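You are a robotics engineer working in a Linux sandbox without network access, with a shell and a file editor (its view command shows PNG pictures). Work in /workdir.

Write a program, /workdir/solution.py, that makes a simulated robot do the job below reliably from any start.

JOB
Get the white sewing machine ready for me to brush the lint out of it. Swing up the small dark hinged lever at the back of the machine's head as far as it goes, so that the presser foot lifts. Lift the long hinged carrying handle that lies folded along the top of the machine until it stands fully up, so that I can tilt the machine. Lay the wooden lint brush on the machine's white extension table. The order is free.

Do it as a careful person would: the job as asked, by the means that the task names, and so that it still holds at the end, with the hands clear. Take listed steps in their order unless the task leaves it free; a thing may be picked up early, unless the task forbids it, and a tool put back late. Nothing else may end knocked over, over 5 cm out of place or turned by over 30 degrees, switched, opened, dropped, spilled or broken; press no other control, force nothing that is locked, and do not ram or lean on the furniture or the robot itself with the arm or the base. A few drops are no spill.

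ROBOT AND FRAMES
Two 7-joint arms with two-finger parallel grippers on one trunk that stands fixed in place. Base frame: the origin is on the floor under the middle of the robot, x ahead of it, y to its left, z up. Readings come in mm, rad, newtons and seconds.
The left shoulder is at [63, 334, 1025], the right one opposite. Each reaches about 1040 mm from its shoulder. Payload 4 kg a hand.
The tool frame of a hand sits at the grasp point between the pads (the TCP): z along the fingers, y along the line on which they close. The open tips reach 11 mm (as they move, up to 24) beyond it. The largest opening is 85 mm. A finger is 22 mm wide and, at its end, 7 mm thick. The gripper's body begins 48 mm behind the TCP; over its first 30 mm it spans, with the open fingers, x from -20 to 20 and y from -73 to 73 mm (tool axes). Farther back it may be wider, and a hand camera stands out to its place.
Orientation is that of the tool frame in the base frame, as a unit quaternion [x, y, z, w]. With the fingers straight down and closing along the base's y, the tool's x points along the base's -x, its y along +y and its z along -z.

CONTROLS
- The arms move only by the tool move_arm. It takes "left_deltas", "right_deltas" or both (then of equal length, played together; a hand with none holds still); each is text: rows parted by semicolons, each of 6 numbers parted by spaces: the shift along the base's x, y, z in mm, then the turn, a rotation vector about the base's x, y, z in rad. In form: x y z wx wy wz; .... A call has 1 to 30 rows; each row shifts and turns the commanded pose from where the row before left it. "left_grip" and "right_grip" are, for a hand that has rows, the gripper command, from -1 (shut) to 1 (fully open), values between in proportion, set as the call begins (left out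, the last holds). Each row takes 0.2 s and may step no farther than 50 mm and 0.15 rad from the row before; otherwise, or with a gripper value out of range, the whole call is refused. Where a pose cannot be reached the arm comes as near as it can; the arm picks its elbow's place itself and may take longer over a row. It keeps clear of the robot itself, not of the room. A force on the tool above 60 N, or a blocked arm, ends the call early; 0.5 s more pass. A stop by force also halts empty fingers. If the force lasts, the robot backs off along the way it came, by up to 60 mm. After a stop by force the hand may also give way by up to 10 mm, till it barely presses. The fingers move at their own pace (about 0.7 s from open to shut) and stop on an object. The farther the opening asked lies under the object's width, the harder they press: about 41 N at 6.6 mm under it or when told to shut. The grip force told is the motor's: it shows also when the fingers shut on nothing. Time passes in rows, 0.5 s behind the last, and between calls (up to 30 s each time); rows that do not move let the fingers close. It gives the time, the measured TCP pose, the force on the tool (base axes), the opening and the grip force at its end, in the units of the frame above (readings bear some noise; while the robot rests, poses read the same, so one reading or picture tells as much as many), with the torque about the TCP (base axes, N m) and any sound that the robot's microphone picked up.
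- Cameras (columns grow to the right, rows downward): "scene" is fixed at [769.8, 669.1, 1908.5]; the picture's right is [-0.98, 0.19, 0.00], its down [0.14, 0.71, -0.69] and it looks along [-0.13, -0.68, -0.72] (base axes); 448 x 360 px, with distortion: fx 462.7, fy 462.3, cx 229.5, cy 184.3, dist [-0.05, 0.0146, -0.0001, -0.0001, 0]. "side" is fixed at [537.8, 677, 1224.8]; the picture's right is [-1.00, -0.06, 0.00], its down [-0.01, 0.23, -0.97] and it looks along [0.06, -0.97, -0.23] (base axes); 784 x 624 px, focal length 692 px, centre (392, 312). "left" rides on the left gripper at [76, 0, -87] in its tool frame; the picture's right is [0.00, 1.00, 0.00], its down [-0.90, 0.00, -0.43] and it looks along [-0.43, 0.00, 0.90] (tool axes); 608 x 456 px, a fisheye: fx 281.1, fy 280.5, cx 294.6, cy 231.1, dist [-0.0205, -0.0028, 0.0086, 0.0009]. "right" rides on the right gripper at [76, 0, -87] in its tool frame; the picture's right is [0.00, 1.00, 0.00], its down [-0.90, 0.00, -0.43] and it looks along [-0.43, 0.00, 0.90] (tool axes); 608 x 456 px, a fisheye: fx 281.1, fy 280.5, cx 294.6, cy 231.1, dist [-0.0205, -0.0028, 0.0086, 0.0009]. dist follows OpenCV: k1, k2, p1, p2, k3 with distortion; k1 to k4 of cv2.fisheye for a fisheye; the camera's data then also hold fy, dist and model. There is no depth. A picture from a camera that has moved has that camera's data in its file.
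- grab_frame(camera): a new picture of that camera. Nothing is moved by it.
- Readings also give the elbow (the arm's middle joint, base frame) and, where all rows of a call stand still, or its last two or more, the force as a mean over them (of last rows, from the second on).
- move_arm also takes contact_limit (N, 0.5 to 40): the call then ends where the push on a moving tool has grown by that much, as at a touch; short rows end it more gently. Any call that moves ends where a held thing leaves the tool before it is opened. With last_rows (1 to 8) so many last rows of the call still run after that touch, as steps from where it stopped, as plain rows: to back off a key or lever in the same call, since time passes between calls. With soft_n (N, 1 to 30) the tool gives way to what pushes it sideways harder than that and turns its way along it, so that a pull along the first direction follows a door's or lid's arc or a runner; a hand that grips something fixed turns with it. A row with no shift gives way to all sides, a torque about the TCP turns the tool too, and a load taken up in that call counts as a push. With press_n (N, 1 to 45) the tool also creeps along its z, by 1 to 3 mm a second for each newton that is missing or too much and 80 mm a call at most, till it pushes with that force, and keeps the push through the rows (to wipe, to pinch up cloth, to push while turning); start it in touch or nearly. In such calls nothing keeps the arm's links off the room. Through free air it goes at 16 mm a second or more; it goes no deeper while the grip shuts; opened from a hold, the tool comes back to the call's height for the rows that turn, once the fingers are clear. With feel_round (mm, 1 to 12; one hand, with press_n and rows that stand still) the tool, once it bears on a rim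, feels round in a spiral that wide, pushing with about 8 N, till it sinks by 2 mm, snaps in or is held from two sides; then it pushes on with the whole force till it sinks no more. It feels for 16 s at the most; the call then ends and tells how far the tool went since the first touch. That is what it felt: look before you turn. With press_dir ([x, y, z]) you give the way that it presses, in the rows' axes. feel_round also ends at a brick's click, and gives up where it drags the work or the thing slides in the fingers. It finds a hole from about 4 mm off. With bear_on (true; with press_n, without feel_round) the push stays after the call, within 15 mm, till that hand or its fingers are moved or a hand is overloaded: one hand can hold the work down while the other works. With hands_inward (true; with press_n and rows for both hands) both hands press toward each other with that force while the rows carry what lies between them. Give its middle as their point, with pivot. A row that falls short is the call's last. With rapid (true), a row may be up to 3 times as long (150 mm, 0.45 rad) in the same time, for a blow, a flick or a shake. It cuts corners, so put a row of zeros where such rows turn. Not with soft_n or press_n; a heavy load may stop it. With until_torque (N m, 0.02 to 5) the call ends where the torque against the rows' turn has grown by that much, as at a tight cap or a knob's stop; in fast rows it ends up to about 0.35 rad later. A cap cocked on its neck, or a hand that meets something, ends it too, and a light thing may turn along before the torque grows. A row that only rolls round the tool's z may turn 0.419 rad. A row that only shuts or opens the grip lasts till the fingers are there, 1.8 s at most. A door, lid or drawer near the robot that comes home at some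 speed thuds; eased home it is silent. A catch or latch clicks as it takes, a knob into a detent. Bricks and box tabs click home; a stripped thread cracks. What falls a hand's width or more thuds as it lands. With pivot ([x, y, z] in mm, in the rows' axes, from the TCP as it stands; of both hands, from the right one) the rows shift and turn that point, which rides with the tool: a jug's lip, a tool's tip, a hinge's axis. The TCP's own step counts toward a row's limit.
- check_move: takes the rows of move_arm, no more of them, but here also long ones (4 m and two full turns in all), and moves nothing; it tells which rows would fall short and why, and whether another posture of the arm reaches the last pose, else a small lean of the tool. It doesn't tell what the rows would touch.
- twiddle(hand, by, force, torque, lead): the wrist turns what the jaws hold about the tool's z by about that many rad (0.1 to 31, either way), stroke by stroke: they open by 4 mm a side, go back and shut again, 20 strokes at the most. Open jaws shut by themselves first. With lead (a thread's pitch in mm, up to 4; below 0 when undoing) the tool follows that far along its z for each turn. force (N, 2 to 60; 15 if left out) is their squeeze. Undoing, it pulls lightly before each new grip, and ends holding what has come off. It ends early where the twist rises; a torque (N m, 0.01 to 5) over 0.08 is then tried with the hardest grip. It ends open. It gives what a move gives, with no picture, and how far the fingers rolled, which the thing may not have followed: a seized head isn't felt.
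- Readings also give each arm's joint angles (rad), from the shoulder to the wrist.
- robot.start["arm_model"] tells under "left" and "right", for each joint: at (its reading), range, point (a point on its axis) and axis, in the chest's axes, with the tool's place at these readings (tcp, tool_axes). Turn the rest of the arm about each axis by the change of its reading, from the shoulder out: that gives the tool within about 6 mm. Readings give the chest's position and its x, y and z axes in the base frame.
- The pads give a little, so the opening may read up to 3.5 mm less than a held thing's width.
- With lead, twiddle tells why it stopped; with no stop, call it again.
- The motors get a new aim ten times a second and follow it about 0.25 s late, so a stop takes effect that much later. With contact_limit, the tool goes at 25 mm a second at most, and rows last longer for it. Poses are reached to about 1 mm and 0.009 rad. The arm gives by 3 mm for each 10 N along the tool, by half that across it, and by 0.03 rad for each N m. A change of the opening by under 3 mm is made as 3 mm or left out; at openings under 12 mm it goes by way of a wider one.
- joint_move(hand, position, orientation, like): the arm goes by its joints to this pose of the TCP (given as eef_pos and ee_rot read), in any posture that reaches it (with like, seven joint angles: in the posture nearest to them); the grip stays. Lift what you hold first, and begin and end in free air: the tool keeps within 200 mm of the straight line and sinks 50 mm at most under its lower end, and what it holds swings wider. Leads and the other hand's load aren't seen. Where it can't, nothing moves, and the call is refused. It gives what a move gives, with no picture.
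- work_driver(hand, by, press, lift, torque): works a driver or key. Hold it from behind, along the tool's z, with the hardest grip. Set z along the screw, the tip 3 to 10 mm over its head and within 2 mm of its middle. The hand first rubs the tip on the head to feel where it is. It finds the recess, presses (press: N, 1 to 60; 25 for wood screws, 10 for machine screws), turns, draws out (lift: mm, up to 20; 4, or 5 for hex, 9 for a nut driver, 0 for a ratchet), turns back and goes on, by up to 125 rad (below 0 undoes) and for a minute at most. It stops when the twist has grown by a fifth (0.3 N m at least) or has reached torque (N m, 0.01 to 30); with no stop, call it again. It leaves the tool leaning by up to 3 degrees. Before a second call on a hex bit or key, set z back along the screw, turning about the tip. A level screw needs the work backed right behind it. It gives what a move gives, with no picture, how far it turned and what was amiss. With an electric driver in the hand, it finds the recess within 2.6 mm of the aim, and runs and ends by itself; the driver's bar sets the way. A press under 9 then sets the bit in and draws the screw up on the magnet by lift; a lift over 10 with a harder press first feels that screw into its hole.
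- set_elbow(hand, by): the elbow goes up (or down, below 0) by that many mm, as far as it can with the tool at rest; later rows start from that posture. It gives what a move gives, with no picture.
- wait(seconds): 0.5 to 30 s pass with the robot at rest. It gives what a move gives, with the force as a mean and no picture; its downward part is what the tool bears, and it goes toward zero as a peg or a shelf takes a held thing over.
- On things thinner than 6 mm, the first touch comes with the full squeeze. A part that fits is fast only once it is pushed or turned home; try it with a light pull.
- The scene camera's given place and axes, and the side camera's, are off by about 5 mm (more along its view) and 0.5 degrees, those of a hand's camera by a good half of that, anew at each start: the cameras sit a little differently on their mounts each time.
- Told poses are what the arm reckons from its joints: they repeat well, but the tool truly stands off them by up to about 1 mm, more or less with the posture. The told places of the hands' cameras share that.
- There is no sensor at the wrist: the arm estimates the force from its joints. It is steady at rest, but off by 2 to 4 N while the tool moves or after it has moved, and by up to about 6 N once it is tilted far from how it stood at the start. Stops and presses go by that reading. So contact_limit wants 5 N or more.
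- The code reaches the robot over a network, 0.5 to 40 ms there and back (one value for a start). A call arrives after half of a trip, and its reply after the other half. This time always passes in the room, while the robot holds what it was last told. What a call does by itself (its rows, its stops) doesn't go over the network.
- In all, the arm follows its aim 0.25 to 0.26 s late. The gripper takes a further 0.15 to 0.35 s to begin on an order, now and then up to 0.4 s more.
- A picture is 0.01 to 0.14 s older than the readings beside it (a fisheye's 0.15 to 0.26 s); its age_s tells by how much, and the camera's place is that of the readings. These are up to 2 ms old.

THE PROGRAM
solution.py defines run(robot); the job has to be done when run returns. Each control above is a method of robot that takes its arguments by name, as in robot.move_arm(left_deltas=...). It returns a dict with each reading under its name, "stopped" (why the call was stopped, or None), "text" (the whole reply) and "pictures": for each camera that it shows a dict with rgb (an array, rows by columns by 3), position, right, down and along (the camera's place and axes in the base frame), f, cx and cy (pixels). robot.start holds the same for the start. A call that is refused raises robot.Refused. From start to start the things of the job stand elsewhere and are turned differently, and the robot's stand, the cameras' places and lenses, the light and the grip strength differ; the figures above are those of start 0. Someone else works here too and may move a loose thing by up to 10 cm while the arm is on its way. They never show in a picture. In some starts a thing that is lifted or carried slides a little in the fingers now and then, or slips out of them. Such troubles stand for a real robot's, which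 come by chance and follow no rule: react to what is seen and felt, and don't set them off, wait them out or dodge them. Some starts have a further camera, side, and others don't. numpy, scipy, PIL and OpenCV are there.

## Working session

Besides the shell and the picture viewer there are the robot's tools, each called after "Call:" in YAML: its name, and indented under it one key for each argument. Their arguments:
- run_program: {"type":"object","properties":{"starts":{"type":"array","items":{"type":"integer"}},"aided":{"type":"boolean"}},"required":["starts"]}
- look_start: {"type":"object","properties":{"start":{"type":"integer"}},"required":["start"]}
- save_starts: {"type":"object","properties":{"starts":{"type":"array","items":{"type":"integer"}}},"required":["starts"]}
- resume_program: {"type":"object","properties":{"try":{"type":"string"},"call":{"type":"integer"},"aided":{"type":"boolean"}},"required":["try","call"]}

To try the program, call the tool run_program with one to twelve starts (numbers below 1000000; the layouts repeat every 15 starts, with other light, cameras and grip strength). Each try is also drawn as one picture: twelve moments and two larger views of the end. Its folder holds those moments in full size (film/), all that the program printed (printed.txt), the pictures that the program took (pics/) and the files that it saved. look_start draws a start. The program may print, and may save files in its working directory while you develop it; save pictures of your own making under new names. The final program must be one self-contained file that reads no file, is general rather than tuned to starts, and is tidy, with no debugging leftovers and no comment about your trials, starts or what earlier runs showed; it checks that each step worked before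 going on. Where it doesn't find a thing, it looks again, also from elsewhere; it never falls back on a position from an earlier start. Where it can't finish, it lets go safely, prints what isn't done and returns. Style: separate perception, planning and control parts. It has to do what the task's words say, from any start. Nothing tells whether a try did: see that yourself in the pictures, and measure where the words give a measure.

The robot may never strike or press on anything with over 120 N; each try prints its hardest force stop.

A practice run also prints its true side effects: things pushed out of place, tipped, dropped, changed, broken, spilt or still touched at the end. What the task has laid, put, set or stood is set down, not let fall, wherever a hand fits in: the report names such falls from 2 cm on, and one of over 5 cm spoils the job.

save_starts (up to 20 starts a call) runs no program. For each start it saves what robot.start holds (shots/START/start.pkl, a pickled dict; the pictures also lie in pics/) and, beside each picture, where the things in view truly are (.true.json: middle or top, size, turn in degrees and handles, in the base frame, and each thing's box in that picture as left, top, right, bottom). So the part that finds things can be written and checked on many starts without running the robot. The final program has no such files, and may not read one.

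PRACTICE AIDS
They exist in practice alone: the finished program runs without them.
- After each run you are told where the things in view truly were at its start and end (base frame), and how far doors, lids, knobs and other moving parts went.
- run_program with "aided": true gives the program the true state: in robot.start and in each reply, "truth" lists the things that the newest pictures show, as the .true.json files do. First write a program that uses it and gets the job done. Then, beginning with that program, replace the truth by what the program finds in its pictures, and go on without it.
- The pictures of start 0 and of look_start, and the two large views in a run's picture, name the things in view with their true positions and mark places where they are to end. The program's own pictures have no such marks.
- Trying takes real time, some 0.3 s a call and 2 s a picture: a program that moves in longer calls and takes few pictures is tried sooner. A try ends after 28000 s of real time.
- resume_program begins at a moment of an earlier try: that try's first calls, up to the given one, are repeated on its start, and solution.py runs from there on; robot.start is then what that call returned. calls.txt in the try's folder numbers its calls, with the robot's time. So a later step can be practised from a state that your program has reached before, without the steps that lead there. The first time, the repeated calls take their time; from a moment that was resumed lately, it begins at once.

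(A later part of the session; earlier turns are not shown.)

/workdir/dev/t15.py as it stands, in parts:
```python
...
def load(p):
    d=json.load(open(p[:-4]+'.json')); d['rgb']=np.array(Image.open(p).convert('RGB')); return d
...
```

Call:
run_program:
  starts: [413,414,415,416,417,418,419,420,73021,518413,262154,840008]

```text
start 413: the program ran to its end; ended at 162 s after 71 calls; force stops 0; side effects: none; picture: runs/029_start413/film.png
truly, at the start (base frame, mm): presser foot lever middle [594.0, -126.0, 904.0], turned to 0.5 degrees (shut 0.0, open 60.0); carrying handle middle [792.0, -103.0, 1022.0], turned to -0.0 degrees (shut 0.0, open 88.0); lint brush middle [600.0, 45.0, 763.0], turned -37.0 degrees; extension table top top [450.0, -190.0, 830.0], turned 180.0 degrees; start-stop key middle [555.0, -215.0, 1041.0], slid to -0.0 (shut 0.0, open 2.0); foot pressure wheel middle [537.0, -152.0, 993.0], turned to 0.0 degrees (shut 0.0, open 90.0); thread tension knob middle [649.0, -200.0, 1044.0], turned to 60.0 degrees (shut 0.0, open 120.0); presser foot middle [582.0, -177.0, 860.0], slid to 0.1 (shut 0.0, open 9.0); extension table middle [582.0, -190.0, 790.0], turned 180.0 degrees; presser foot sole middle [582.0, -189.0, 832.0], slid to 1.8 (shut 0.0, open 2.0); upper mermaid body piece middle [578.0, -244.0, 831.0], its own corners [[594.0, -181.0, 831.0], [562.0, -181.0, 831.0], [564.0, -300.0, 831.0], [601.0, -288.0, 831.0]], 100% lying open
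truly, at the end (base frame, mm): presser foot lever middle [594.0, -100.0, 940.0], turned to 59.6 degrees (shut 0.0, open 60.0); carrying handle middle [792.0, -148.0, 1069.0], turned to 88.0 degrees (shut 0.0, open 88.0); lint brush middle [437.0, -172.0, 843.0], turned -49.0 degrees; extension table top top [450.0, -190.0, 830.0], turned 180.0 degrees; start-stop key middle [555.0, -215.0, 1041.0], slid to -0.0 (shut 0.0, open 2.0); thread tension knob middle [649.0, -200.0, 1044.0], turned to 60.0 degrees (shut 0.0, open 120.0); reverse key middle [610.0, -247.0, 955.0], slid to -0.0 (shut 0.0, open 2.0); foot pressure wheel middle [537.0, -152.0, 993.0], turned to 0.0 degrees (shut 0.0, open 90.0); speed slider middle [699.0, -254.0, 968.0], slid to 0.0 (shut 0.0, open 80.0)
truly, parts that move: presser foot lever turns from 0 (shut) to 60 (open) degrees: 0.5 at the start, 0.5 to 60 on the way, 59.6 at the end; carrying handle turns from 0 (shut) to 88 (open) degrees: -0 at the start, -0 to 88 on the way, 88 at the end; start-stop key slides from 0 (shut) to 2 (open) mm: -0 at the start, -0 to -0 on the way, -0 at the end; foot pressure wheel turns from 0 (shut) to 90 (open) degrees: 0 at the start, 0 to 0 on the way, 0 at the end; thread tension knob turns from 0 (shut) to 120 (open) degrees: 60 at the start, 60 to 60 on the way, 60 at the end; presser foot slides from 0 (shut) to 9 (open) mm: 0.1 at the start, 0.1 to 9 on the way, 8.9 at the end; presser foot sole slides from 0 (shut) to 2 (open) mm: 1.8 at the start, 1.8 to 2.1 on the way, 2.1 at the end; bobbin winder spindle turns from 0 (shut) to 360 (open) degrees: 0 at the start, 0 to 0 on the way, -0 at the end

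start 414: the program ran to its end; ended at 173 s after 74 calls; force stops 0; side effects: none; picture: runs/029_start414/film.png
truly, at the start (base frame, mm): presser foot lever middle [594.0, -126.0, 904.0], turned to 0.5 degrees (shut 0.0, open 60.0); carrying handle middle [792.0, -103.0, 1022.0], turned to -0.0 degrees (shut 0.0, open 88.0); lint brush middle [871.0, 150.0, 763.0], turned -13.0 degrees; extension table top top [450.0, -190.0, 830.0], turned 180.0 degrees; start-stop key middle [555.0, -215.0, 1041.0], slid to -0.0 (shut 0.0, open 2.0); foot pressure wheel middle [537.0, -152.0, 993.0], turned to 0.0 degrees (shut 0.0, open 90.0); thread tension knob middle [649.0, -200.0, 1044.0], turned to 60.0 degrees (shut 0.0, open 120.0); needle bar middle [581.0, -192.0, 880.0], slid to 0.0 (shut 0.0, open 27.0); presser foot middle [582.0, -177.0, 860.0], slid to 0.1 (shut 0.0, open 9.0)
truly, at the end (base frame, mm): presser foot lever middle [594.0, -100.0, 940.0], turned to 59.6 degrees (shut 0.0, open 60.0); carrying handle middle [792.0, -148.0, 1069.0], turned to 88.0 degrees (shut 0.0, open 88.0); lint brush middle [434.0, -173.0, 843.0], turned -55.0 degrees; extension table top top [450.0, -190.0, 830.0], turned 180.0 degrees; start-stop key middle [555.0, -215.0, 1041.0], slid to -0.0 (shut 0.0, open 2.0); thread tension knob middle [649.0, -200.0, 1044.0], turned to 60.0 degrees (shut 0.0, open 120.0); reverse key middle [610.0, -248.0, 955.0], slid to -0.0 (shut 0.0, open 2.0); foot pressure wheel middle [537.0, -152.0, 993.0], turned to 0.0 degrees (shut 0.0, open 90.0); speed slider middle [699.0, -254.0, 968.0], slid to 0.0 (shut 0.0, open 80.0)
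truly, parts that move: presser foot lever turns from 0 (shut) to 60 (open) degrees: 0.5 at the start, 0.5 to 60 on the way, 59.6 at the end; carrying handle turns from 0 (shut) to 88 (open) degrees: -0 at the start, -0 to 88 on the way, 88 at the end; start-stop key slides from 0 (shut) to 2 (open) mm: -0 at the start, -0 to -0 on the way, -0 at the end; foot pressure wheel turns from 0 (shut) to 90 (open) degrees: 0 at the start, 0 to 0 on the way, 0 at the end; thread tension knob turns from 0 (shut) to 120 (open) degrees: 60 at the start, 60 to 60 on the way, 60 at the end; needle bar slides from 0 (shut) to 27 (open) mm: 0 at the start, 0 to 0.8 on the way, 0.8 at the end; presser foot slides from 0 (shut) to 9 (open) mm: 0.1 at the start, 0.1 to 9 on the way, 8.9 at the end; bobbin winder spindle turns from 0 (shut) to 360 (open) degrees: 0 at the start, 0 to 0 on the way, 0 at the end

start 415: the program ran to its end; ended at 170 s after 72 calls; force stops 0; side effects: none; picture: runs/029_start415/film.png
truly, at the start (base frame, mm): presser foot lever middle [694.0, -126.0, 904.0], turned to 0.5 degrees (shut 0.0, open 60.0); carrying handle middle [892.0, -103.0, 1022.0], turned to -0.0 degrees (shut 0.0, open 88.0); lint brush middle [722.0, 51.0, 763.0], turned 45.0 degrees; extension table top top [550.0, -190.0, 830.0], turned 180.0 degrees; start-stop key middle [655.0, -215.0, 1041.0], slid to -0.0 (shut 0.0, open 2.0); foot pressure wheel middle [637.0, -152.0, 993.0], turned to 0.0 degrees (shut 0.0, open 90.0); thread tension knob middle [749.0, -200.0, 1044.0], turned to 60.0 degrees (shut 0.0, open 120.0)
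truly, at the end (base frame, mm): presser foot lever middle [694.0, -100.0, 940.0], turned to 59.6 degrees (shut 0.0, open 60.0); carrying handle middle [892.0, -148.0, 1069.0], turned to 88.0 degrees (shut 0.0, open 88.0); lint brush middle [540.0, -177.0, 843.0], turned 33.0 degrees; extension table top top [550.0, -190.0, 830.0], turned 180.0 degrees; start-stop key middle [655.0, -215.0, 1041.0], slid to -0.0 (shut 0.0, open 2.0)
truly, parts that move: presser foot lever turns from 0 (shut) to 60 (open) degrees: 0.5 at the start, 0.5 to 60 on the way, 59.6 at the end; carrying handle turns from 0 (shut) to 88 (open) degrees: -0 at the start, -0 to 88 on the way, 88 at the end; start-stop key slides from 0 (shut) to 2 (open) mm: -0 at the start, -0 to -0 on the way, -0 at the end; foot pressure wheel turns from 0 (shut) to 90 (open) degrees: 0 at the start, 0 to 0 on the way, 0 at the end; thread tension knob turns from 0 (shut) to 120 (open) degrees: 60 at the start, 60 to 60 on the way, 60 at the end; presser foot slides from 0 (shut) to 9 (open) mm: 0.1 at the start, 0.1 to 9 on the way, 8.9 at the end; presser foot sole slides from 0 (shut) to 2 (open) mm: 1.8 at the start, 1.8 to 2.1 on the way, 2.1 at the end; bobbin winder spindle turns from 0 (shut) to 360 (open) degrees: 0 at the start, 0 to 0 on the way, 0 at the end

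start 416: the program ran to its end; ended at 180 s after 86 calls; force stops 0; side effects: none; picture: runs/029_start416/film.png
truly, at the start (base frame, mm): presser foot lever middle [744.0, -376.0, 904.0], turned to 0.5 degrees (shut 0.0, open 60.0); carrying handle middle [942.0, -353.0, 1022.0], turned to -0.0 degrees (shut 0.0, open 88.0); lint brush middle [881.0, -93.0, 763.0], turned -8.0 degrees; extension table top top [600.0, -440.0, 830.0], turned 180.0 degrees; foot pressure wheel middle [687.0, -402.0, 993.0], turned to 0.0 degrees (shut 0.0, open 90.0); start-stop key middle [705.0, -465.0, 1041.0], slid to -0.0 (shut 0.0, open 2.0)
truly, at the end (base frame, mm): presser foot lever middle [744.0, -350.0, 940.0], turned to 59.7 degrees (shut 0.0, open 60.0); carrying handle middle [942.0, -398.0, 1069.0], turned to 88.0 degrees (shut 0.0, open 88.0); lint brush middle [586.0, -419.0, 843.0], turned -42.0 degrees; extension table top top [600.0, -440.0, 830.0], turned 180.0 degrees; start-stop key middle [705.0, -465.0, 1041.0], slid to -0.0 (shut 0.0, open 2.0); foot pressure wheel middle [687.0, -402.0, 993.0], turned to 0.0 degrees (shut 0.0, open 90.0); thread tension knob middle [799.0, -450.0, 1044.0], turned to 60.0 degrees (shut 0.0, open 120.0)
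truly, parts that move: presser foot lever turns from 0 (shut) to 60 (open) degrees: 0.5 at the start, 0.5 to 60 on the way, 59.7 at the end; carrying handle turns from 0 (shut) to 88 (open) degrees: -0 at the start, -0 to 88 on the way, 88 at the end; foot pressure wheel turns from 0 (shut) to 90 (open) degrees: 0 at the start, 0 to 0 on the way, 0 at the end; start-stop key slides from 0 (shut) to 2 (open) mm: -0 at the start, -0 to -0 on the way, -0 at the end; thread tension knob turns from 0 (shut) to 120 (open) degrees: 60 at the start, 60 to 60 on the way, 60 at the end; needle bar slides from 0 (shut) to 27 (open) mm: 0 at the start, 0 to 0.6 on the way, 0.6 at the end; presser foot slides from 0 (shut) to 9 (open) mm: 0.1 at the start, 0.1 to 9 on the way, 8.9 at the end; presser foot sole slides from 0 (shut) to 2 (open) mm: 1.8 at the start, 1.8 to 2.1 on the way, 2.1 at the end
Setback: the brush slipped out of the fingers.

start 417: the program ran to its end; ended at 172 s after 73 calls; force stops 0; side effects: none; picture: runs/029_start417/film.png
truly, at the start (base frame, mm): presser foot lever middle [694.0, -326.0, 904.0], turned to 0.5 degrees (shut 0.0, open 60.0); carrying handle middle [892.0, -303.0, 1022.0], turned to -0.0 degrees (shut 0.0, open 88.0); lint brush middle [862.0, -109.0, 763.0], turned 13.0 degrees; extension table top top [550.0, -390.0, 830.0], turned 180.0 degrees; foot pressure wheel middle [637.0, -352.0, 993.0], turned to 0.0 degrees (shut 0.0, open 90.0); start-stop key middle [655.0, -415.0, 1041.0], slid to -0.0 (shut 0.0, open 2.0); thread tension knob middle [749.0, -400.0, 1044.0], turned to 60.0 degrees (shut 0.0, open 120.0)
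truly, at the end (base frame, mm): presser foot lever middle [694.0, -300.0, 940.0], turned to 59.6 degrees (shut 0.0, open 60.0); carrying handle middle [892.0, -348.0, 1069.0], turned to 88.0 degrees (shut 0.0, open 88.0); lint brush middle [535.0, -382.0, 843.0], turned -9.0 degrees; extension table top top [550.0, -390.0, 830.0], turned 180.0 degrees; start-stop key middle [655.0, -415.0, 1041.0], slid to -0.0 (shut 0.0, open 2.0); foot pressure wheel middle [637.0, -352.0, 993.0], turned to 0.0 degrees (shut 0.0, open 90.0); thread tension knob middle [749.0, -400.0, 1044.0], turned to 60.0 degrees (shut 0.0, open 120.0)
truly, parts that move: presser foot lever turns from 0 (shut) to 60 (open) degrees: 0.5 at the start, 0.5 to 60 on the way, 59.6 at the end; carrying handle turns from 0 (shut) to 88 (open) degrees: -0 at the start, -0 to 88 on the way, 88 at the end; foot pressure wheel turns from 0 (shut) to 90 (open) degrees: 0 at the start, 0 to 0 on the way, 0 at the end; start-stop key slides from 0 (shut) to 2 (open) mm: -0 at the start, -0 to -0 on the way, -0 at the end; thread tension knob turns from 0 (shut) to 120 (open) degrees: 60 at the start, 60 to 60 on the way, 60 at the end; needle bar slides from 0 (shut) to 27 (open) mm: 0 at the start, 0 to 0.6 on the way, 0.6 at the end; presser foot slides from 0 (shut) to 9 (open) mm: 0.1 at the start, 0.1 to 9 on the way, 8.9 at the end; presser foot sole slides from 0 (shut) to 2 (open) mm: 1.8 at the start, 1.8 to 2.1 on the way, 2.1 at the end

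start 418: the program ran to its end; ended at 178 s after 75 calls; force stops 0; side effects: none; picture: runs/029_start418/film.png
truly, at the start (base frame, mm): presser foot lever middle [594.0, -326.0, 904.0], turned to 0.5 degrees (shut 0.0, open 60.0); carrying handle middle [792.0, -303.0, 1022.0], turned to -0.0 degrees (shut 0.0, open 88.0); lint brush middle [818.0, -150.0, 763.0], turned -149.0 degrees; extension table top top [450.0, -390.0, 830.0], turned 180.0 degrees; start-stop key middle [555.0, -415.0, 1041.0], slid to -0.0 (shut 0.0, open 2.0); foot pressure wheel middle [537.0, -352.0, 993.0], turned to 0.0 degrees (shut 0.0, open 90.0); thread tension knob middle [649.0, -400.0, 1044.0], turned to 60.0 degrees (shut 0.0, open 120.0)
truly, at the end (base frame, mm): presser foot lever middle [594.0, -300.0, 940.0], turned to 59.6 degrees (shut 0.0, open 60.0); carrying handle middle [792.0, -348.0, 1069.0], turned to 88.0 degrees (shut 0.0, open 88.0); lint brush middle [439.0, -375.0, 843.0], turned -170.0 degrees; extension table top top [450.0, -390.0, 830.0], turned 180.0 degrees; start-stop key middle [555.0, -415.0, 1041.0], slid to -0.0 (shut 0.0, open 2.0); foot pressure wheel middle [537.0, -352.0, 993.0], turned to 0.0 degrees (shut 0.0, open 90.0); thread tension knob middle [649.0, -400.0, 1044.0], turned to 60.0 degrees (shut 0.0, open 120.0); speed slider middle [699.0, -454.0, 968.0], slid to 0.0 (shut 0.0, open 80.0); presser foot middle [582.0, -377.0, 868.0], slid to 8.9 (shut 0.0, open 9.0); spool cap middle [793.0, -332.0, 1039.0], turned 90.0 degrees; presser foot sole middle [582.0, -390.0, 841.0], slid to 2.1 (shut 0.0, open 2.0); upper mermaid body piece middle [578.0, -444.0, 831.0], its own corners [[594.0,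 -382.0, 831.0], [562.0, -382.0, 831.0], [564.0, -501.0, 831.0], [601.0, -488.0, 831.0]], 100% lying open; extension table middle [582.0, -391.0, 790.0], turned 180.0 degrees
truly, parts that move: presser foot lever turns from 0 (shut) to 60 (open) degrees: 0.5 at the start, 0.5 to 60 on the way, 59.6 at the end; carrying handle turns from 0 (shut) to 88 (open) degrees: -0 at the start, -0 to 88 on the way, 88 at the end; start-stop key slides from 0 (shut) to 2 (open) mm: -0 at the start, -0 to -0 on the way, -0 at the end; foot pressure wheel turns from 0 (shut) to 90 (open) degrees: 0 at the start, 0 to 0 on the way, 0 at the end; thread tension knob turns from 0 (shut) to 120 (open) degrees: 60 at the start, 60 to 60 on the way, 60 at the end; presser foot slides from 0 (shut) to 9 (open) mm: 0.1 at the start, 0.1 to 9 on the way, 8.9 at the end; presser foot sole slides from 0 (shut) to 2 (open) mm: 1.8 at the start, 1.8 to 2.1 on the way, 2.1 at the end; bobbin winder spindle turns from 0 (shut) to 360 (open) degrees: 0 at the start, 0 to 0 on the way, 0 at the end

start 419: the program ran to its end; ended at 186 s after 76 calls; force stops 0; side effects: none; picture: runs/029_start419/film.png
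truly, at the start (base frame, mm): presser foot lever middle [544.0, -276.0, 904.0], turned to 0.5 degrees (shut 0.0, open 60.0); carrying handle middle [742.0, -253.0, 1022.0], turned to -0.0 degrees (shut 0.0, open 88.0); lint brush middle [768.0, -111.0, 763.0], turned 93.0 degrees; extension table top top [400.0, -340.0, 830.0], turned 180.0 degrees; start-stop key middle [505.0, -365.0, 1041.0], slid to -0.0 (shut 0.0, open 2.0); foot pressure wheel middle [487.0, -302.0, 993.0], turned to 0.0 degrees (shut 0.0, open 90.0); thread tension knob middle [599.0, -350.0, 1044.0], turned to 60.0 degrees (shut 0.0, open 120.0); needle bar middle [531.0, -342.0, 880.0], slid to 0.0 (shut 0.0, open 27.0); presser foot middle [532.0, -327.0, 860.0], slid to 0.1 (shut 0.0, open 9.0); extension table middle [532.0, -341.0, 790.0], turned 180.0 degrees; presser foot sole middle [532.0, -340.0, 832.0], slid to 1.8 (shut 0.0, open 2.0); upper mermaid body piece middle [528.0, -394.0, 831.0], its own corners [[544.0, -332.0, 831.0], [512.0, -332.0, 831.0], [514.0, -451.0, 831.0], [551.0, -438.0, 831.0]], 100% lying open; lower mermaid body piece middle [529.0, -394.0, 830.0], its own corners [[545.0, -332.0, 830.0], [513.0, -332.0, 830.0], [515.0, -451.0, 830.0], [552.0, -438.0, 830.0]], 100% lying open; spool cap middle [743.0, -282.0, 1039.0], turned 90.0 degrees; teal tail piece middle [544.0, 63.0, 750.0], its own corners [[572.0, 175.0, 750.0], [489.0, 163.0, 750.0], [538.0, -42.0, 750.0], [596.0, -34.0, 750.0]], 100% lying open
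truly, at the end (base frame, mm): presser foot lever middle [544.0, -250.0, 940.0], turned to 59.6 degrees (shut 0.0, open 60.0); carrying handle middle [742.0, -298.0, 1069.0], turned to 88.0 degrees (shut 0.0, open 88.0); lint brush middle [384.0, -323.0, 843.0], turned 86.0 degrees; extension table top top [400.0, -340.0, 830.0], turned 180.0 degrees; start-stop key middle [505.0, -365.0, 1041.0], slid to -0.0 (shut 0.0, open 2.0); thread tension knob middle [599.0, -350.0, 1044.0], turned to 60.0 degrees (shut 0.0, open 120.0); speed slider middle [649.0, -404.0, 968.0], slid to 0.0 (shut 0.0, open 80.0); needle bar middle [531.0, -342.0, 879.0], slid to 0.7 (shut 0.0, open 27.0); spool cap middle [743.0, -282.0, 1039.0], turned -94.0 degrees; presser foot middle [532.0, -327.0, 868.0], slid to 8.9 (shut 0.0, open 9.0); upper mermaid body piece middle [528.0, -394.0, 831.0], its own corners [[544.0, -332.0, 831.0], [512.0, -332.0, 831.0], [514.0, -451.0, 831.0], [551.0, -438.0, 831.0]], 100% lying open; lower mermaid body piece middle [529.0, -394.0, 830.0], its own corners [[545.0, -332.0, 830.0], [513.0, -332.0, 830.0], [515.0, -451.0, 830.0], [552.0, -438.0, 830.0]], 100% lying open; presser foot sole middle [532.0, -340.0, 841.0], slid to 2.1 (shut 0.0, open 2.0); peach thread spool middle [778.0, -282.0, 1038.0], turned 91.0 degrees
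truly, parts that move: presser foot lever turns from 0 (shut) to 60 (open) degrees: 0.5 at the start, 0.5 to 60 on the way, 59.6 at the end; carrying handle turns from 0 (shut) to 88 (open) degrees: -0 at the start, -0 to 88 on the way, 88 at the end; start-stop key slides from 0 (shut) to 2 (open) mm: -0 at the start, -0 to -0 on the way, -0 at the end; foot pressure wheel turns from 0 (shut) to 90 (open) degrees: 0 at the start, 0 to 0 on the way, 0 at the end; thread tension knob turns from 0 (shut) to 120 (open) degrees: 60 at the start, 60 to 60 on the way, 60 at the end; needle bar slides from 0 (shut) to 27 (open) mm: 0 at the start, 0 to 0.7 on the way, 0.7 at the end; presser foot slides from 0 (shut) to 9 (open) mm: 0.1 at the start, 0.1 to 9 on the way, 8.9 at the end; presser foot sole slides from 0 (shut) to 2 (open) mm: 1.8 at the start, 1.8 to 2.1 on the way, 2.1 at the end

start 420: the program ran to its end; ended at 161 s after 72 calls; force stops 0; side effects: none; picture: runs/029_start420/film.png
truly, at the start (base frame, mm): presser foot lever middle [694.0, -226.0, 904.0], turned to 0.5 degrees (shut 0.0, open 60.0); carrying handle middle [892.0, -203.0, 1022.0], turned to -0.0 degrees (shut 0.0, open 88.0); lint brush middle [698.0, -43.0, 763.0], turned -11.0 degrees; extension table top top [550.0, -290.0, 830.0], turned 180.0 degrees; start-stop key middle [655.0, -315.0, 1041.0], slid to -0.0 (shut 0.0, open 2.0); foot pressure wheel middle [637.0, -252.0, 993.0], turned to 0.0 degrees (shut 0.0, open 90.0); thread tension knob middle [749.0, -300.0, 1044.0], turned to 60.0 degrees (shut 0.0, open 120.0)
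truly, at the end (base frame, mm): presser foot lever middle [694.0, -200.0, 940.0], turned to 59.6 degrees (shut 0.0, open 60.0); carrying handle middle [892.0, -248.0, 1069.0], turned to 88.0 degrees (shut 0.0, open 88.0); lint brush middle [536.0, -271.0, 843.0], turned -53.0 degrees; extension table top top [550.0, -290.0, 830.0], turned 180.0 degrees; start-stop key middle [655.0, -315.0, 1041.0], slid to -0.0 (shut 0.0, open 2.0); foot pressure wheel middle [637.0, -252.0, 993.0], turned to 0.0 degrees (shut 0.0, open 90.0); thread tension knob middle [749.0, -300.0, 1044.0], turned to 60.0 degrees (shut 0.0, open 120.0)
truly, parts that move: presser foot lever turns from 0 (shut) to 60 (open) degrees: 0.5 at the start, 0.5 to 60 on the way, 59.6 at the end; carrying handle turns from 0 (shut) to 88 (open) degrees: -0 at the start, -0 to 88 on the way, 88 at the end; start-stop key slides from 0 (shut) to 2 (open) mm: -0 at the start, -0 to -0 on the way, -0 at the end; foot pressure wheel turns from 0 (shut) to 90 (open) degrees: 0 at the start, 0 to 0 on the way, 0 at the end; thread tension knob turns from 0 (shut) to 120 (open) degrees: 60 at the start, 60 to 60 on the way, 60 at the end; needle bar slides from 0 (shut) to 27 (open) mm: 0 at the start, 0 to 0.7 on the way, 0.7 at the end; presser foot slides from 0 (shut) to 9 (open) mm: 0.1 at the start, 0.1 to 9 on the way, 8.9 at the end; presser foot sole slides from 0 (shut) to 2 (open) mm: 1.8 at the start, 1.8 to 2.1 on the way, 2.1 at the end

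start 73021: the program ran to its end; ended at 180 s after 74 calls; force stops 0; side effects: none; picture: runs/029_start73021/film.png
truly, at the start (base frame, mm): presser foot lever middle [744.0, -176.0, 904.0], turned to 0.5 degrees (shut 0.0, open 60.0); carrying handle middle [942.0, -153.0, 1022.0], turned to -0.0 degrees (shut 0.0, open 88.0); lint brush middle [1011.0, 38.0, 763.0], turned 164.0 degrees; extension table top top [600.0, -240.0, 830.0], turned 180.0 degrees
truly, at the end (base frame, mm): presser foot lever middle [744.0, -150.0, 940.0], turned to 59.6 degrees (shut 0.0, open 60.0); carrying handle middle [942.0, -198.0, 1069.0], turned to 88.0 degrees (shut 0.0, open 88.0); lint brush middle [588.0, -224.0, 843.0], turned 135.0 degrees; extension table top top [600.0, -240.0, 830.0], turned 180.0 degrees; start-stop key middle [705.0, -265.0, 1041.0], slid to -0.0 (shut 0.0, open 2.0); foot pressure wheel middle [687.0, -202.0, 993.0], turned to 0.0 degrees (shut 0.0, open 90.0)
truly, parts that move: presser foot lever turns from 0 (shut) to 60 (open) degrees: 0.5 at the start, 0.5 to 60 on the way, 59.6 at the end; carrying handle turns from 0 (shut) to 88 (open) degrees: -0 at the start, -0 to 88 on the way, 88 at the end; start-stop key slides from 0 (shut) to 2 (open) mm: -0 at the start, -0 to -0 on the way, -0 at the end; foot pressure wheel turns from 0 (shut) to 90 (open) degrees: 0 at the start, 0 to 0 on the way, 0 at the end; thread tension knob turns from 0 (shut) to 120 (open) degrees: 60 at the start, 60 to 60 on the way, 60 at the end; presser foot slides from 0 (shut) to 9 (open) mm: 0.1 at the start, 0.1 to 9 on the way, 8.9 at the end; presser foot sole slides from 0 (shut) to 2 (open) mm: 1.8 at the start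, 1.8 to 2.1 on the way, 2.1 at the end; bobbin winder spindle turns from 0 (shut) to 360 (open) degrees: 0 at the start, 0 to 0 on the way, -0 at the end

start 518413: the program ran to its end; ended at 193 s after 85 calls; force stops 0; side effects: none; picture: runs/029_start518413/film.png
truly, at the start (base frame, mm): presser foot lever middle [594.0, -326.0, 904.0], turned to 0.5 degrees (shut 0.0, open 60.0); carrying handle middle [792.0, -303.0, 1022.0], turned to -0.0 degrees (shut 0.0, open 88.0); lint brush middle [818.0, -150.0, 763.0], turned -149.0 degrees; extension table top top [450.0, -390.0, 830.0], turned 180.0 degrees; start-stop key middle [555.0, -415.0, 1041.0], slid to -0.0 (shut 0.0, open 2.0); foot pressure wheel middle [537.0, -352.0, 993.0], turned to 0.0 degrees (shut 0.0, open 90.0); thread tension knob middle [649.0, -400.0, 1044.0], turned to 60.0 degrees (shut 0.0, open 120.0); needle bar middle [581.0, -392.0, 880.0], slid to 0.0 (shut 0.0, open 27.0); presser foot middle [582.0, -377.0, 860.0], slid to 0.1 (shut 0.0, open 9.0); extension table middle [582.0, -391.0, 790.0], turned 180.0 degrees; presser foot sole middle [582.0, -390.0, 832.0], slid to 1.8 (shut 0.0, open 2.0)
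truly, at the end (base frame, mm): presser foot lever middle [594.0, -300.0, 940.0], turned to 59.6 degrees (shut 0.0, open 60.0); carrying handle middle [792.0, -348.0, 1069.0], turned to 88.0 degrees (shut 0.0, open 88.0); lint brush middle [436.0, -376.0, 843.0], turned 157.0 degrees; extension table top top [450.0, -390.0, 830.0], turned 180.0 degrees; start-stop key middle [555.0, -415.0, 1041.0], slid to -0.0 (shut 0.0, open 2.0); foot pressure wheel middle [537.0, -352.0, 993.0], turned to 0.0 degrees (shut 0.0, open 90.0); thread tension knob middle [649.0, -400.0, 1044.0], turned to 60.0 degrees (shut 0.0, open 120.0); speed slider middle [699.0, -454.0, 968.0], slid to 0.0 (shut 0.0, open 80.0); needle bar middle [581.0, -392.0, 880.0], slid to 0.6 (shut 0.0, open 27.0); presser foot middle [582.0, -377.0, 868.0], slid to 8.9 (shut 0.0, open 9.0); spool cap middle [793.0, -332.0, 1039.0], turned 90.0 degrees; presser foot sole middle [582.0, -390.0, 841.0], slid to 2.1 (shut 0.0, open 2.0); upper mermaid body piece middle [578.0, -444.0, 831.0], its own corners [[594.0, -382.0, 831.0], [562.0, -382.0, 831.0], [564.0, -501.0, 831.0], [601.0, -488.0, 831.0]], 100% lying open; extension table middle [582.0, -391.0, 790.0], turned 180.0 degrees
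truly, parts that move: presser foot lever turns from 0 (shut) to 60 (open) degrees: 0.5 at the start, 0.5 to 60 on the way, 59.6 at the end; carrying handle turns from 0 (shut) to 88 (open) degrees: -0 at the start, -0 to 88 on the way, 88 at the end; start-stop key slides from 0 (shut) to 2 (open) mm: -0 at the start, -0 to -0 on the way, -0 at the end; foot pressure wheel turns from 0 (shut) to 90 (open) degrees: 0 at the start, 0 to 0 on the way, 0 at the end; thread tension knob turns from 0 (shut) to 120 (open) degrees: 60 at the start, 60 to 60 on the way, 60 at the end; needle bar slides from 0 (shut) to 27 (open) mm: 0 at the start, 0 to 0.6 on the way, 0.6 at the end; presser foot slides from 0 (shut) to 9 (open) mm: 0.1 at the start, 0.1 to 9 on the way, 8.9 at the end; presser foot sole slides from 0 (shut) to 2 (open) mm: 1.8 at the start, 1.8 to 2.1 on the way, 2.1 at the end
Setback: the brush is no longer where it was seen.

start 262154: the program ran to its end; ended at 176 s after 73 calls; force stops 0; side effects: none; picture: runs/029_start262154/film.png
truly, at the start (base frame, mm): presser foot lever middle [544.0, -276.0, 904.0], turned to 0.5 degrees (shut 0.0, open 60.0); carrying handle middle [742.0, -253.0, 1022.0], turned to -0.0 degrees (shut 0.0, open 88.0); lint brush middle [768.0, -111.0, 763.0], turned 93.0 degrees; extension table top top [400.0, -340.0, 830.0], turned 180.0 degrees; start-stop key middle [505.0, -365.0, 1041.0], slid to -0.0 (shut 0.0, open 2.0); foot pressure wheel middle [487.0, -302.0, 993.0], turned to 0.0 degrees (shut 0.0, open 90.0); thread tension knob middle [599.0, -350.0, 1044.0], turned to 60.0 degrees (shut 0.0, open 120.0); needle bar middle [531.0, -342.0, 880.0], slid to 0.0 (shut 0.0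, open 27.0)
truly, at the end (base frame, mm): presser foot lever middle [544.0, -250.0, 940.0], turned to 59.6 degrees (shut 0.0, open 60.0); carrying handle middle [742.0, -298.0, 1069.0], turned to 88.0 degrees (shut 0.0, open 88.0); lint brush middle [391.0, -329.0, 843.0], turned 85.0 degrees; extension table top top [400.0, -340.0, 830.0], turned 180.0 degrees; start-stop key middle [505.0, -365.0, 1041.0], slid to -0.0 (shut 0.0, open 2.0); thread tension knob middle [599.0, -350.0, 1044.0], turned to 60.0 degrees (shut 0.0, open 120.0); foot pressure wheel middle [487.0, -302.0, 993.0], turned to 0.0 degrees (shut 0.0, open 90.0); speed slider middle [649.0, -404.0, 968.0], slid to 0.0 (shut 0.0, open 80.0); needle bar middle [531.0, -342.0, 880.0], slid to 0.7 (shut 0.0, open 27.0); spool cap middle [743.0, -282.0, 1039.0], turned 90.0 degrees; presser foot middle [532.0, -327.0, 868.0], slid to 8.9 (shut 0.0, open 9.0); upper mermaid body piece middle [528.0, -394.0, 831.0], its own corners [[544.0, -332.0, 831.0], [512.0, -332.0, 831.0], [514.0, -451.0, 831.0], [551.0, -438.0, 831.0]], 100% lying open; presser foot sole middle [532.0, -340.0, 841.0], slid to 2.1 (shut 0.0, open 2.0); peach thread spool middle [778.0, -282.0, 1038.0], turned 91.0 degrees
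truly, parts that move: presser foot lever turns from 0 (shut) to 60 (open) degrees: 0.5 at the start, 0.5 to 60 on the way, 59.6 at the end; carrying handle turns from 0 (shut) to 88 (open) degrees: -0 at the start, -0 to 88 on the way, 88 at the end; start-stop key slides from 0 (shut) to 2 (open) mm: -0 at the start, -0 to -0 on the way, -0 at the end; foot pressure wheel turns from 0 (shut) to 90 (open) degrees: 0 at the start, 0 to 0 on the way, 0 at the end; thread tension knob turns from 0 (shut) to 120 (open) degrees: 60 at the start, 60 to 60 on the way, 60 at the end; needle bar slides from 0 (shut) to 27 (open) mm: 0 at the start, 0 to 0.7 on the way, 0.7 at the end; presser foot slides from 0 (shut) to 9 (open) mm: 0.1 at the start, 0.1 to 9 on the way, 8.9 at the end; presser foot sole slides from 0 (shut) to 2 (open) mm: 1.8 at the start, 1.8 to 2.1 on the way, 2.1 at the end

start 840008: the program ran to its end; ended at 163 s after 69 calls; force stops 0; side effects: none; picture: runs/029_start840008/film.png
truly, at the start (base frame, mm): presser foot lever middle [594.0, -126.0, 904.0], turned to 0.5 degrees (shut 0.0, open 60.0); carrying handle middle [792.0, -103.0, 1022.0], turned to -0.0 degrees (shut 0.0, open 88.0); lint brush middle [600.0, 45.0, 763.0], turned -37.0 degrees; extension table top top [450.0, -190.0, 830.0], turned 180.0 degrees; start-stop key middle [555.0, -215.0, 1041.0], slid to -0.0 (shut 0.0, open 2.0); foot pressure wheel middle [537.0, -152.0, 993.0], turned to 0.0 degrees (shut 0.0, open 90.0); thread tension knob middle [649.0, -200.0, 1044.0], turned to 60.0 degrees (shut 0.0, open 120.0); presser foot middle [582.0, -177.0, 860.0], slid to 0.1 (shut 0.0, open 9.0); extension table middle [582.0, -191.0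, 790.0], turned 180.0 degrees; presser foot sole middle [582.0, -190.0, 832.0], slid to 1.8 (shut 0.0, open 2.0); upper mermaid body piece middle [578.0, -244.0, 831.0], its own corners [[594.0, -182.0, 831.0], [562.0, -182.0, 831.0], [564.0, -301.0, 831.0], [601.0, -288.0, 831.0]], 100% lying open
truly, at the end (base frame, mm): presser foot lever middle [594.0, -100.0, 940.0], turned to 59.6 degrees (shut 0.0, open 60.0); carrying handle middle [792.0, -148.0, 1069.0], turned to 88.0 degrees (shut 0.0, open 88.0); lint brush middle [436.0, -175.0, 843.0], turned -49.0 degrees; extension table top top [450.0, -190.0, 830.0], turned 180.0 degrees; start-stop key middle [555.0, -215.0, 1041.0], slid to -0.0 (shut 0.0, open 2.0); thread tension knob middle [649.0, -200.0, 1044.0], turned to 60.0 degrees (shut 0.0, open 120.0); reverse key middle [610.0, -248.0, 955.0], slid to -0.0 (shut 0.0, open 2.0); foot pressure wheel middle [537.0, -152.0, 993.0], turned to 0.0 degrees (shut 0.0, open 90.0); speed slider middle [699.0, -254.0, 968.0], slid to 0.0 (shut 0.0, open 80.0)
truly, parts that move: presser foot lever turns from 0 (shut) to 60 (open) degrees: 0.5 at the start, 0.5 to 60 on the way, 59.6 at the end; carrying handle turns from 0 (shut) to 88 (open) degrees: -0 at the start, -0 to 88 on the way, 88 at the end; start-stop key slides from 0 (shut) to 2 (open) mm: -0 at the start, -0 to -0 on the way, -0 at the end; foot pressure wheel turns from 0 (shut) to 90 (open) degrees: 0 at the start, 0 to 0 on the way, 0 at the end; thread tension knob turns from 0 (shut) to 120 (open) degrees: 60 at the start, 60 to 60 on the way, 60 at the end; presser foot slides from 0 (shut) to 9 (open) mm: 0.1 at the start, 0.1 to 9 on the way, 8.9 at the end; presser foot sole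 slides from 0 (shut) to 2 (open) mm: 1.8 at the start, 1.8 to 2.1 on the way, 2.1 at the end; bobbin winder spindle turns from 0 (shut) to 360 (open) degrees: 0 at the start, 0 to 0 on the way, -0 at the end
```

```bash
cd /workdir && awk '{printf "%s:%s:%s ", $1,$2,substr($4,1,5)}' runs/029_start419/calls.txt; echo; ls runs/029_start419/pics/*.png | xargs -n1 basename | tr '\n' ' '; python - <<'E'
import json,glob,collections
c=collections.Counter()
for f in glob.glob('/workdir/shots/*/pics/*.true.json'):
    for t in json.load(open(f))['things']:
        if t['name']=='spool cap': c[t.get('yaw')]+=1; last=t
print(c,last)
E
```

```text
1:0.1:grab_ 2:5.2:joint 3:8.3:joint 4:11.3:joint 5:15.3:joint 6:19.3:joint 7:23.3:joint 8:27.2:joint 9:28.2:wait 10:28.2:grab_ 11:33.0:joint 12:36.5:joint 13:39.9:joint 14:40.9:wait 15:40.9:grab_ 16:46.5:move_ 17:52.2:move_ 18:56.5:move_ 19:58.3:move_ 20:62.0:move_ 21:62.7:move_ 22:66.1:joint 23:67.1:wait 24:67.1:grab_ 25:71.8:joint 26:72.8:wait 27:72.8:grab_ 28:78.5:move_ 29:85.7:move_ 30:86.6:move_ 31:92.3:move_ 32:95.0:move_ 33:98.8:move_ 34:100.9:move_ 35:105.0:joint 36:107.4:joint 37:108.4:wait 38:108.4:grab_ 39:110.3:wait 40:110.3:grab_ 41:114.6:joint 42:117.8:joint 43:121.0:joint 44:123.9:joint 45:126.7:joint 46:127.7:wait 47:127.7:grab_ 48:129.4:joint 49:131.2:move_ 50:132.2:wait 51:132.2:grab_ 52:135.8:move_ 53:136.8:wait 54:136.8:grab_ 55:138.2:move_ 56:139.9:move_ 57:145.8:move_ 58:147.9:move_ 59:154.4:move_ 60:157.5:move_ 61:164.0:move_ 62:166.2:move_ 63:167.3:move_ 64:171.0:move_ 65:172.3:move_ 66:173.3:wait 67:173.3:grab_ 68:175.3:joint 69:177.4:joint 70:178.4:wait 71:178.4:grab_ 72:181.7:joint 73:184.3:joint 74:185.3:wait 75:185.3:grab_ 76:185.8:grab_ 
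000_left.png 000_right.png 000_scene.png 000_side.png 001_scene.png 014_right.png 021_right.png 034_right.png 038_right.png 054_right.png 056_right.png 066_left.png 070_left.png 074_left.png 091_left.png 095_left.png 100_left.png 101_scene.png Counter({90.0: 68}) {'name': 'spool cap', 'centre': [743.0, -82.0, 1039.0], 'size': [27.0, 27.0, 9.0], 'yaw': 90.0, 'tilt': 90, 'foot_top_z': [1025.0, 1052.0]}
```

View /workdir/runs/029_start419/film.png

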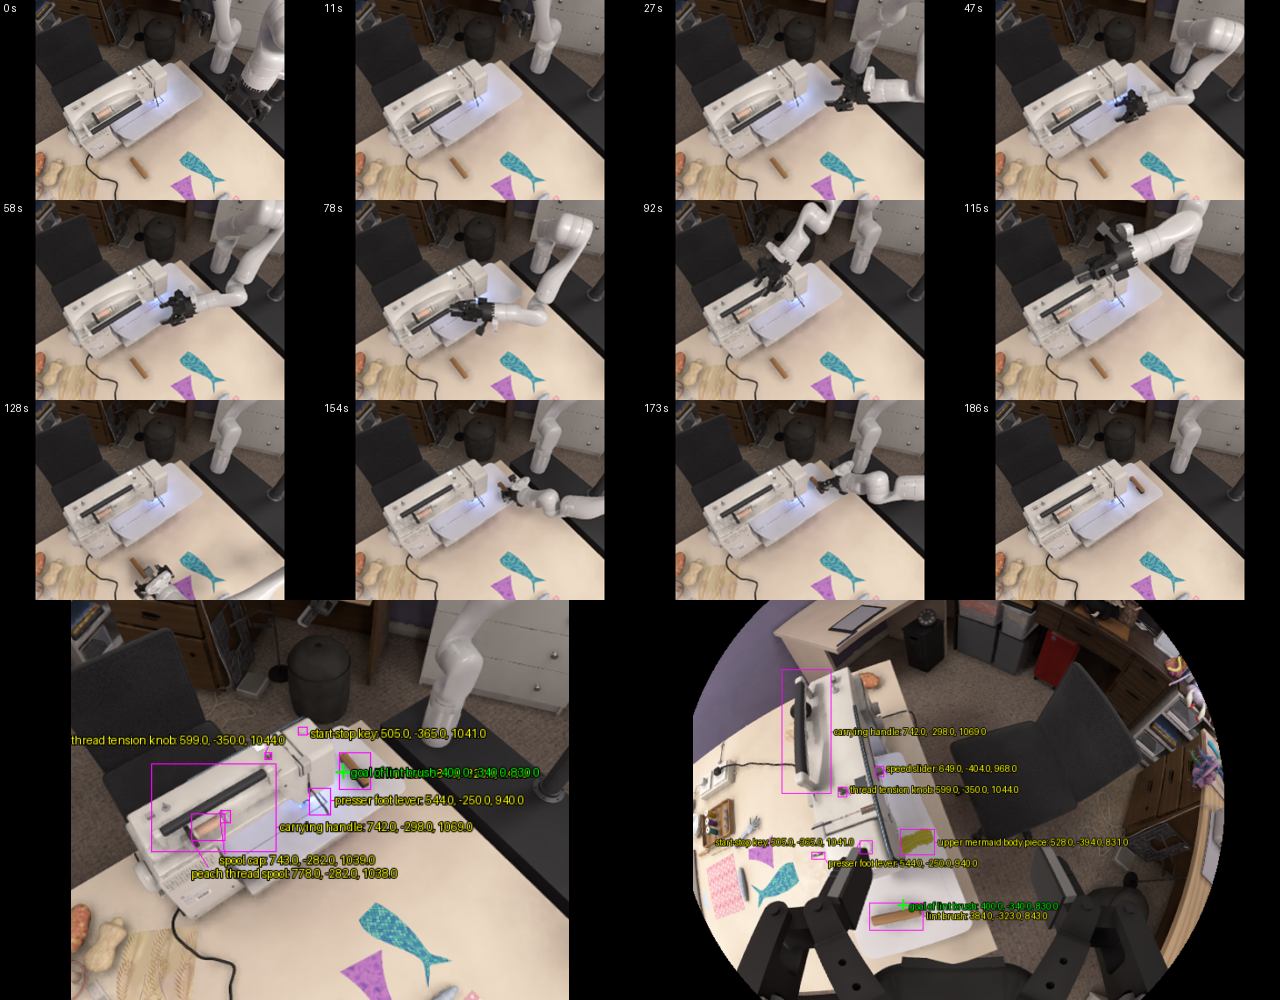

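```bash
cd /workdir && printf 'def run(robot):\n    pass\n' > solution.py
```

```text
(no output)
```

Call:
resume_program:
  try: "029_start419"
  call: 24

```text
start 419: the program ran to its end; ended at 67 s after 0 calls; force stops 0; side effects: none; picture: runs/030_start419/film.png
truly, at the start (base frame, mm): presser foot lever middle [544.0, -276.0, 904.0], turned to 0.5 degrees (shut 0.0, open 60.0); carrying handle middle [742.0, -253.0, 1022.0], turned to -0.0 degrees (shut 0.0, open 88.0); lint brush middle [768.0, -111.0, 763.0], turned 93.0 degrees; extension table top top [400.0, -340.0, 830.0], turned 180.0 degrees; start-stop key middle [505.0, -365.0, 1041.0], slid to -0.0 (shut 0.0, open 2.0); foot pressure wheel middle [487.0, -302.0, 993.0], turned to 0.0 degrees (shut 0.0, open 90.0); thread tension knob middle [599.0, -350.0, 1044.0], turned to 60.0 degrees (shut 0.0, open 120.0); needle bar middle [531.0, -342.0, 880.0], slid to 0.0 (shut 0.0, open 27.0); presser foot middle [532.0, -327.0, 860.0], slid to 0.1 (shut 0.0, open 9.0); extension table middle [532.0, -341.0, 790.0], turned 180.0 degrees; presser foot sole middle [532.0, -340.0, 832.0], slid to 1.8 (shut 0.0, open 2.0); upper mermaid body piece middle [528.0, -394.0, 831.0], its own corners [[544.0, -332.0, 831.0], [512.0, -332.0, 831.0], [514.0, -451.0, 831.0], [551.0, -438.0, 831.0]], 100% lying open; lower mermaid body piece middle [529.0, -394.0, 830.0], its own corners [[545.0, -332.0, 830.0], [513.0, -332.0, 830.0], [515.0, -451.0, 830.0], [552.0, -438.0, 830.0]], 100% lying open; spool cap middle [743.0, -282.0, 1039.0], turned 90.0 degrees; teal tail piece middle [544.0, 63.0, 750.0], its own corners [[572.0, 175.0, 750.0], [489.0, 163.0, 750.0], [538.0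, -42.0, 750.0], [596.0, -34.0, 750.0]], 100% lying open
truly, at the end (base frame, mm): presser foot lever middle [544.0, -250.0, 940.0], turned to 60.0 degrees (shut 0.0, open 60.0); carrying handle middle [742.0, -253.0, 1022.0], turned to -0.0 degrees (shut 0.0, open 88.0); lint brush middle [768.0, -111.0, 763.0], turned 93.0 degrees; extension table top top [400.0, -340.0, 830.0], turned 180.0 degrees; foot pressure wheel middle [487.0, -302.0, 993.0], turned to 0.0 degrees (shut 0.0, open 90.0); start-stop key middle [505.0, -365.0, 1041.0], slid to -0.0 (shut 0.0, open 2.0); thread tension knob middle [599.0, -350.0, 1044.0], turned to 60.0 degrees (shut 0.0, open 120.0); spool cap middle [743.0, -282.0, 1039.0], turned 90.0 degrees; presser foot middle [532.0, -327.0, 869.0], slid to 9.0 (shut 0.0, open 9.0); needle bar middle [531.0, -342.0, 880.0], slid to 0.2 (shut 0.0, open 27.0); peach thread spool middle [778.0, -282.0, 1038.0], turned 91.0 degrees; presser foot sole middle [532.0, -340.0, 841.0], slid to 2.1 (shut 0.0, open 2.0); extension table middle [532.0, -341.0, 790.0], turned 180.0 degrees; sewing machine middle [685.0, -320.0, 906.0], turned 180.0 degrees; upper mermaid body piece middle [528.0, -394.0, 831.0], its own corners [[544.0, -332.0, 831.0], [512.0, -332.0, 831.0], [514.0, -451.0, 831.0], [551.0, -438.0, 831.0]], 100% lying open; lower mermaid body piece middle [529.0, -394.0, 830.0], its own corners [[545.0, -332.0, 830.0], [513.0, -332.0, 830.0], [515.0, -451.0, 830.0], [552.0, -438.0, 830.0]], 100% lying open
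truly, parts that move: presser foot lever turns from 0 (shut) to 60 (open) degrees: 0.5 at the start, 0.5 to 60 on the way, 60 at the end; carrying handle turns from 0 (shut) to 88 (open) degrees: -0 at the start, -0 to -0 on the way, -0 at the end; start-stop key slides from 0 (shut) to 2 (open) mm: -0 at the start, -0 to -0 on the way, -0 at the end; foot pressure wheel turns from 0 (shut) to 90 (open) degrees: 0 at the start, 0 to 0 on the way, 0 at the end; thread tension knob turns from 0 (shut) to 120 (open) degrees: 60 at the start, 60 to 60 on the way, 60 at the end; needle bar slides from 0 (shut) to 27 (open) mm: 0 at the start, 0 to 0.2 on the way, 0.2 at the end; presser foot slides from 0 (shut) to 9 (open) mm: 0.1 at the start, 0.1 to 9 on the way, 9 at the end; presser foot sole slides from 0 (shut) to 2 (open) mm: 1.8 at the start, 1.8 to 2.1 on the way, 2.1 at the end
```

Call:
resume_program:
  try: "029_start419"
  call: 38

```text
start 419: the program ran to its end; ended at 108 s after 0 calls; force stops 0; side effects: none; picture: runs/031_start419/film.png
truly, at the start (base frame, mm): presser foot lever middle [544.0, -276.0, 904.0], turned to 0.5 degrees (shut 0.0, open 60.0); carrying handle middle [742.0, -253.0, 1022.0], turned to -0.0 degrees (shut 0.0, open 88.0); lint brush middle [768.0, -111.0, 763.0], turned 93.0 degrees; extension table top top [400.0, -340.0, 830.0], turned 180.0 degrees; start-stop key middle [505.0, -365.0, 1041.0], slid to -0.0 (shut 0.0, open 2.0); foot pressure wheel middle [487.0, -302.0, 993.0], turned to 0.0 degrees (shut 0.0, open 90.0); thread tension knob middle [599.0, -350.0, 1044.0], turned to 60.0 degrees (shut 0.0, open 120.0); needle bar middle [531.0, -342.0, 880.0], slid to 0.0 (shut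 0.0, open 27.0); presser foot middle [532.0, -327.0, 860.0], slid to 0.1 (shut 0.0, open 9.0); extension table middle [532.0, -341.0, 790.0], turned 180.0 degrees; presser foot sole middle [532.0, -340.0, 832.0], slid to 1.8 (shut 0.0, open 2.0); upper mermaid body piece middle [528.0, -394.0, 831.0], its own corners [[544.0, -332.0, 831.0], [512.0, -332.0, 831.0], [514.0, -451.0, 831.0], [551.0, -438.0, 831.0]], 100% lying open; lower mermaid body piece middle [529.0, -394.0, 830.0], its own corners [[545.0, -332.0, 830.0], [513.0, -332.0, 830.0], [515.0, -451.0, 830.0], [552.0, -438.0, 830.0]], 100% lying open; spool cap middle [743.0, -282.0, 1039.0], turned 90.0 degrees; teal tail piece middle [544.0, 63.0, 750.0], its own corners [[572.0, 175.0, 750.0], [489.0, 163.0, 750.0], [538.0, -42.0, 750.0], [596.0, -34.0, 750.0]], 100% lying open
truly, at the end (base frame, mm): presser foot lever middle [544.0, -250.0, 940.0], turned to 59.7 degrees (shut 0.0, open 60.0); carrying handle middle [742.0, -298.0, 1069.0], turned to 88.0 degrees (shut 0.0, open 88.0); lint brush middle [768.0, -111.0, 763.0], turned 93.0 degrees; extension table top top [400.0, -340.0, 830.0], turned 180.0 degrees; foot pressure wheel middle [487.0, -302.0, 993.0], turned to 0.0 degrees (shut 0.0, open 90.0); start-stop key middle [505.0, -365.0, 1041.0], slid to -0.0 (shut 0.0, open 2.0); thread tension knob middle [599.0, -350.0, 1044.0], turned to 60.0 degrees (shut 0.0, open 120.0); spool cap middle [743.0, -282.0, 1039.0], turned 90.0 degrees; presser foot middle [532.0, -327.0, 868.0], slid to 8.9 (shut 0.0, open 9.0); needle bar middle [531.0, -342.0, 880.0], slid to 0.6 (shut 0.0, open 27.0); peach thread spool middle [778.0, -282.0, 1038.0], turned 91.0 degrees; presser foot sole middle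 [532.0, -340.0, 841.0], slid to 2.1 (shut 0.0, open 2.0); extension table middle [532.0, -341.0, 790.0], turned 180.0 degrees; sewing machine middle [685.0, -320.0, 906.0], turned 180.0 degrees; upper mermaid body piece middle [528.0, -394.0, 831.0], its own corners [[544.0, -332.0, 831.0], [512.0, -332.0, 831.0], [514.0, -451.0, 831.0], [551.0, -438.0, 831.0]], 100% lying open; lower mermaid body piece middle [529.0, -394.0, 830.0], its own corners [[545.0, -332.0, 830.0], [513.0, -332.0, 830.0], [515.0, -451.0, 830.0], [552.0, -438.0, 830.0]], 100% lying open
truly, parts that move: presser foot lever turns from 0 (shut) to 60 (open) degrees: 0.5 at the start, 0.5 to 60 on the way, 59.7 at the end; carrying handle turns from 0 (shut) to 88 (open) degrees: -0 at the start, -0 to 88 on the way, 88 at the end; start-stop key slides from 0 (shut) to 2 (open) mm: -0 at the start, -0 to -0 on the way, -0 at the end; foot pressure wheel turns from 0 (shut) to 90 (open) degrees: 0 at the start, 0 to 0 on the way, 0 at the end; thread tension knob turns from 0 (shut) to 120 (open) degrees: 60 at the start, 60 to 60 on the way, 60 at the end; needle bar slides from 0 (shut) to 27 (open) mm: 0 at the start, 0 to 0.6 on the way, 0.6 at the end; presser foot slides from 0 (shut) to 9 (open) mm: 0.1 at the start, 0.1 to 9 on the way, 8.9 at the end; presser foot sole slides from 0 (shut) to 2 (open) mm: 1.8 at the start, 1.8 to 2.1 on the way, 2.1 at the end
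```

```bash
cd /workdir && cat > solution.py <<'E'
def run(robot):
    for _ in range(9):
        r = robot.grab_frame(camera="scene"); t = r["truth"]
        print(r.get("time"), [x.get("yaw") for x in (t["things"] if isinstance(t, dict) else t) if x["name"] == "spool cap"], end="; ")
        robot.wait(seconds=15)
E
```

```text
(no output)
```

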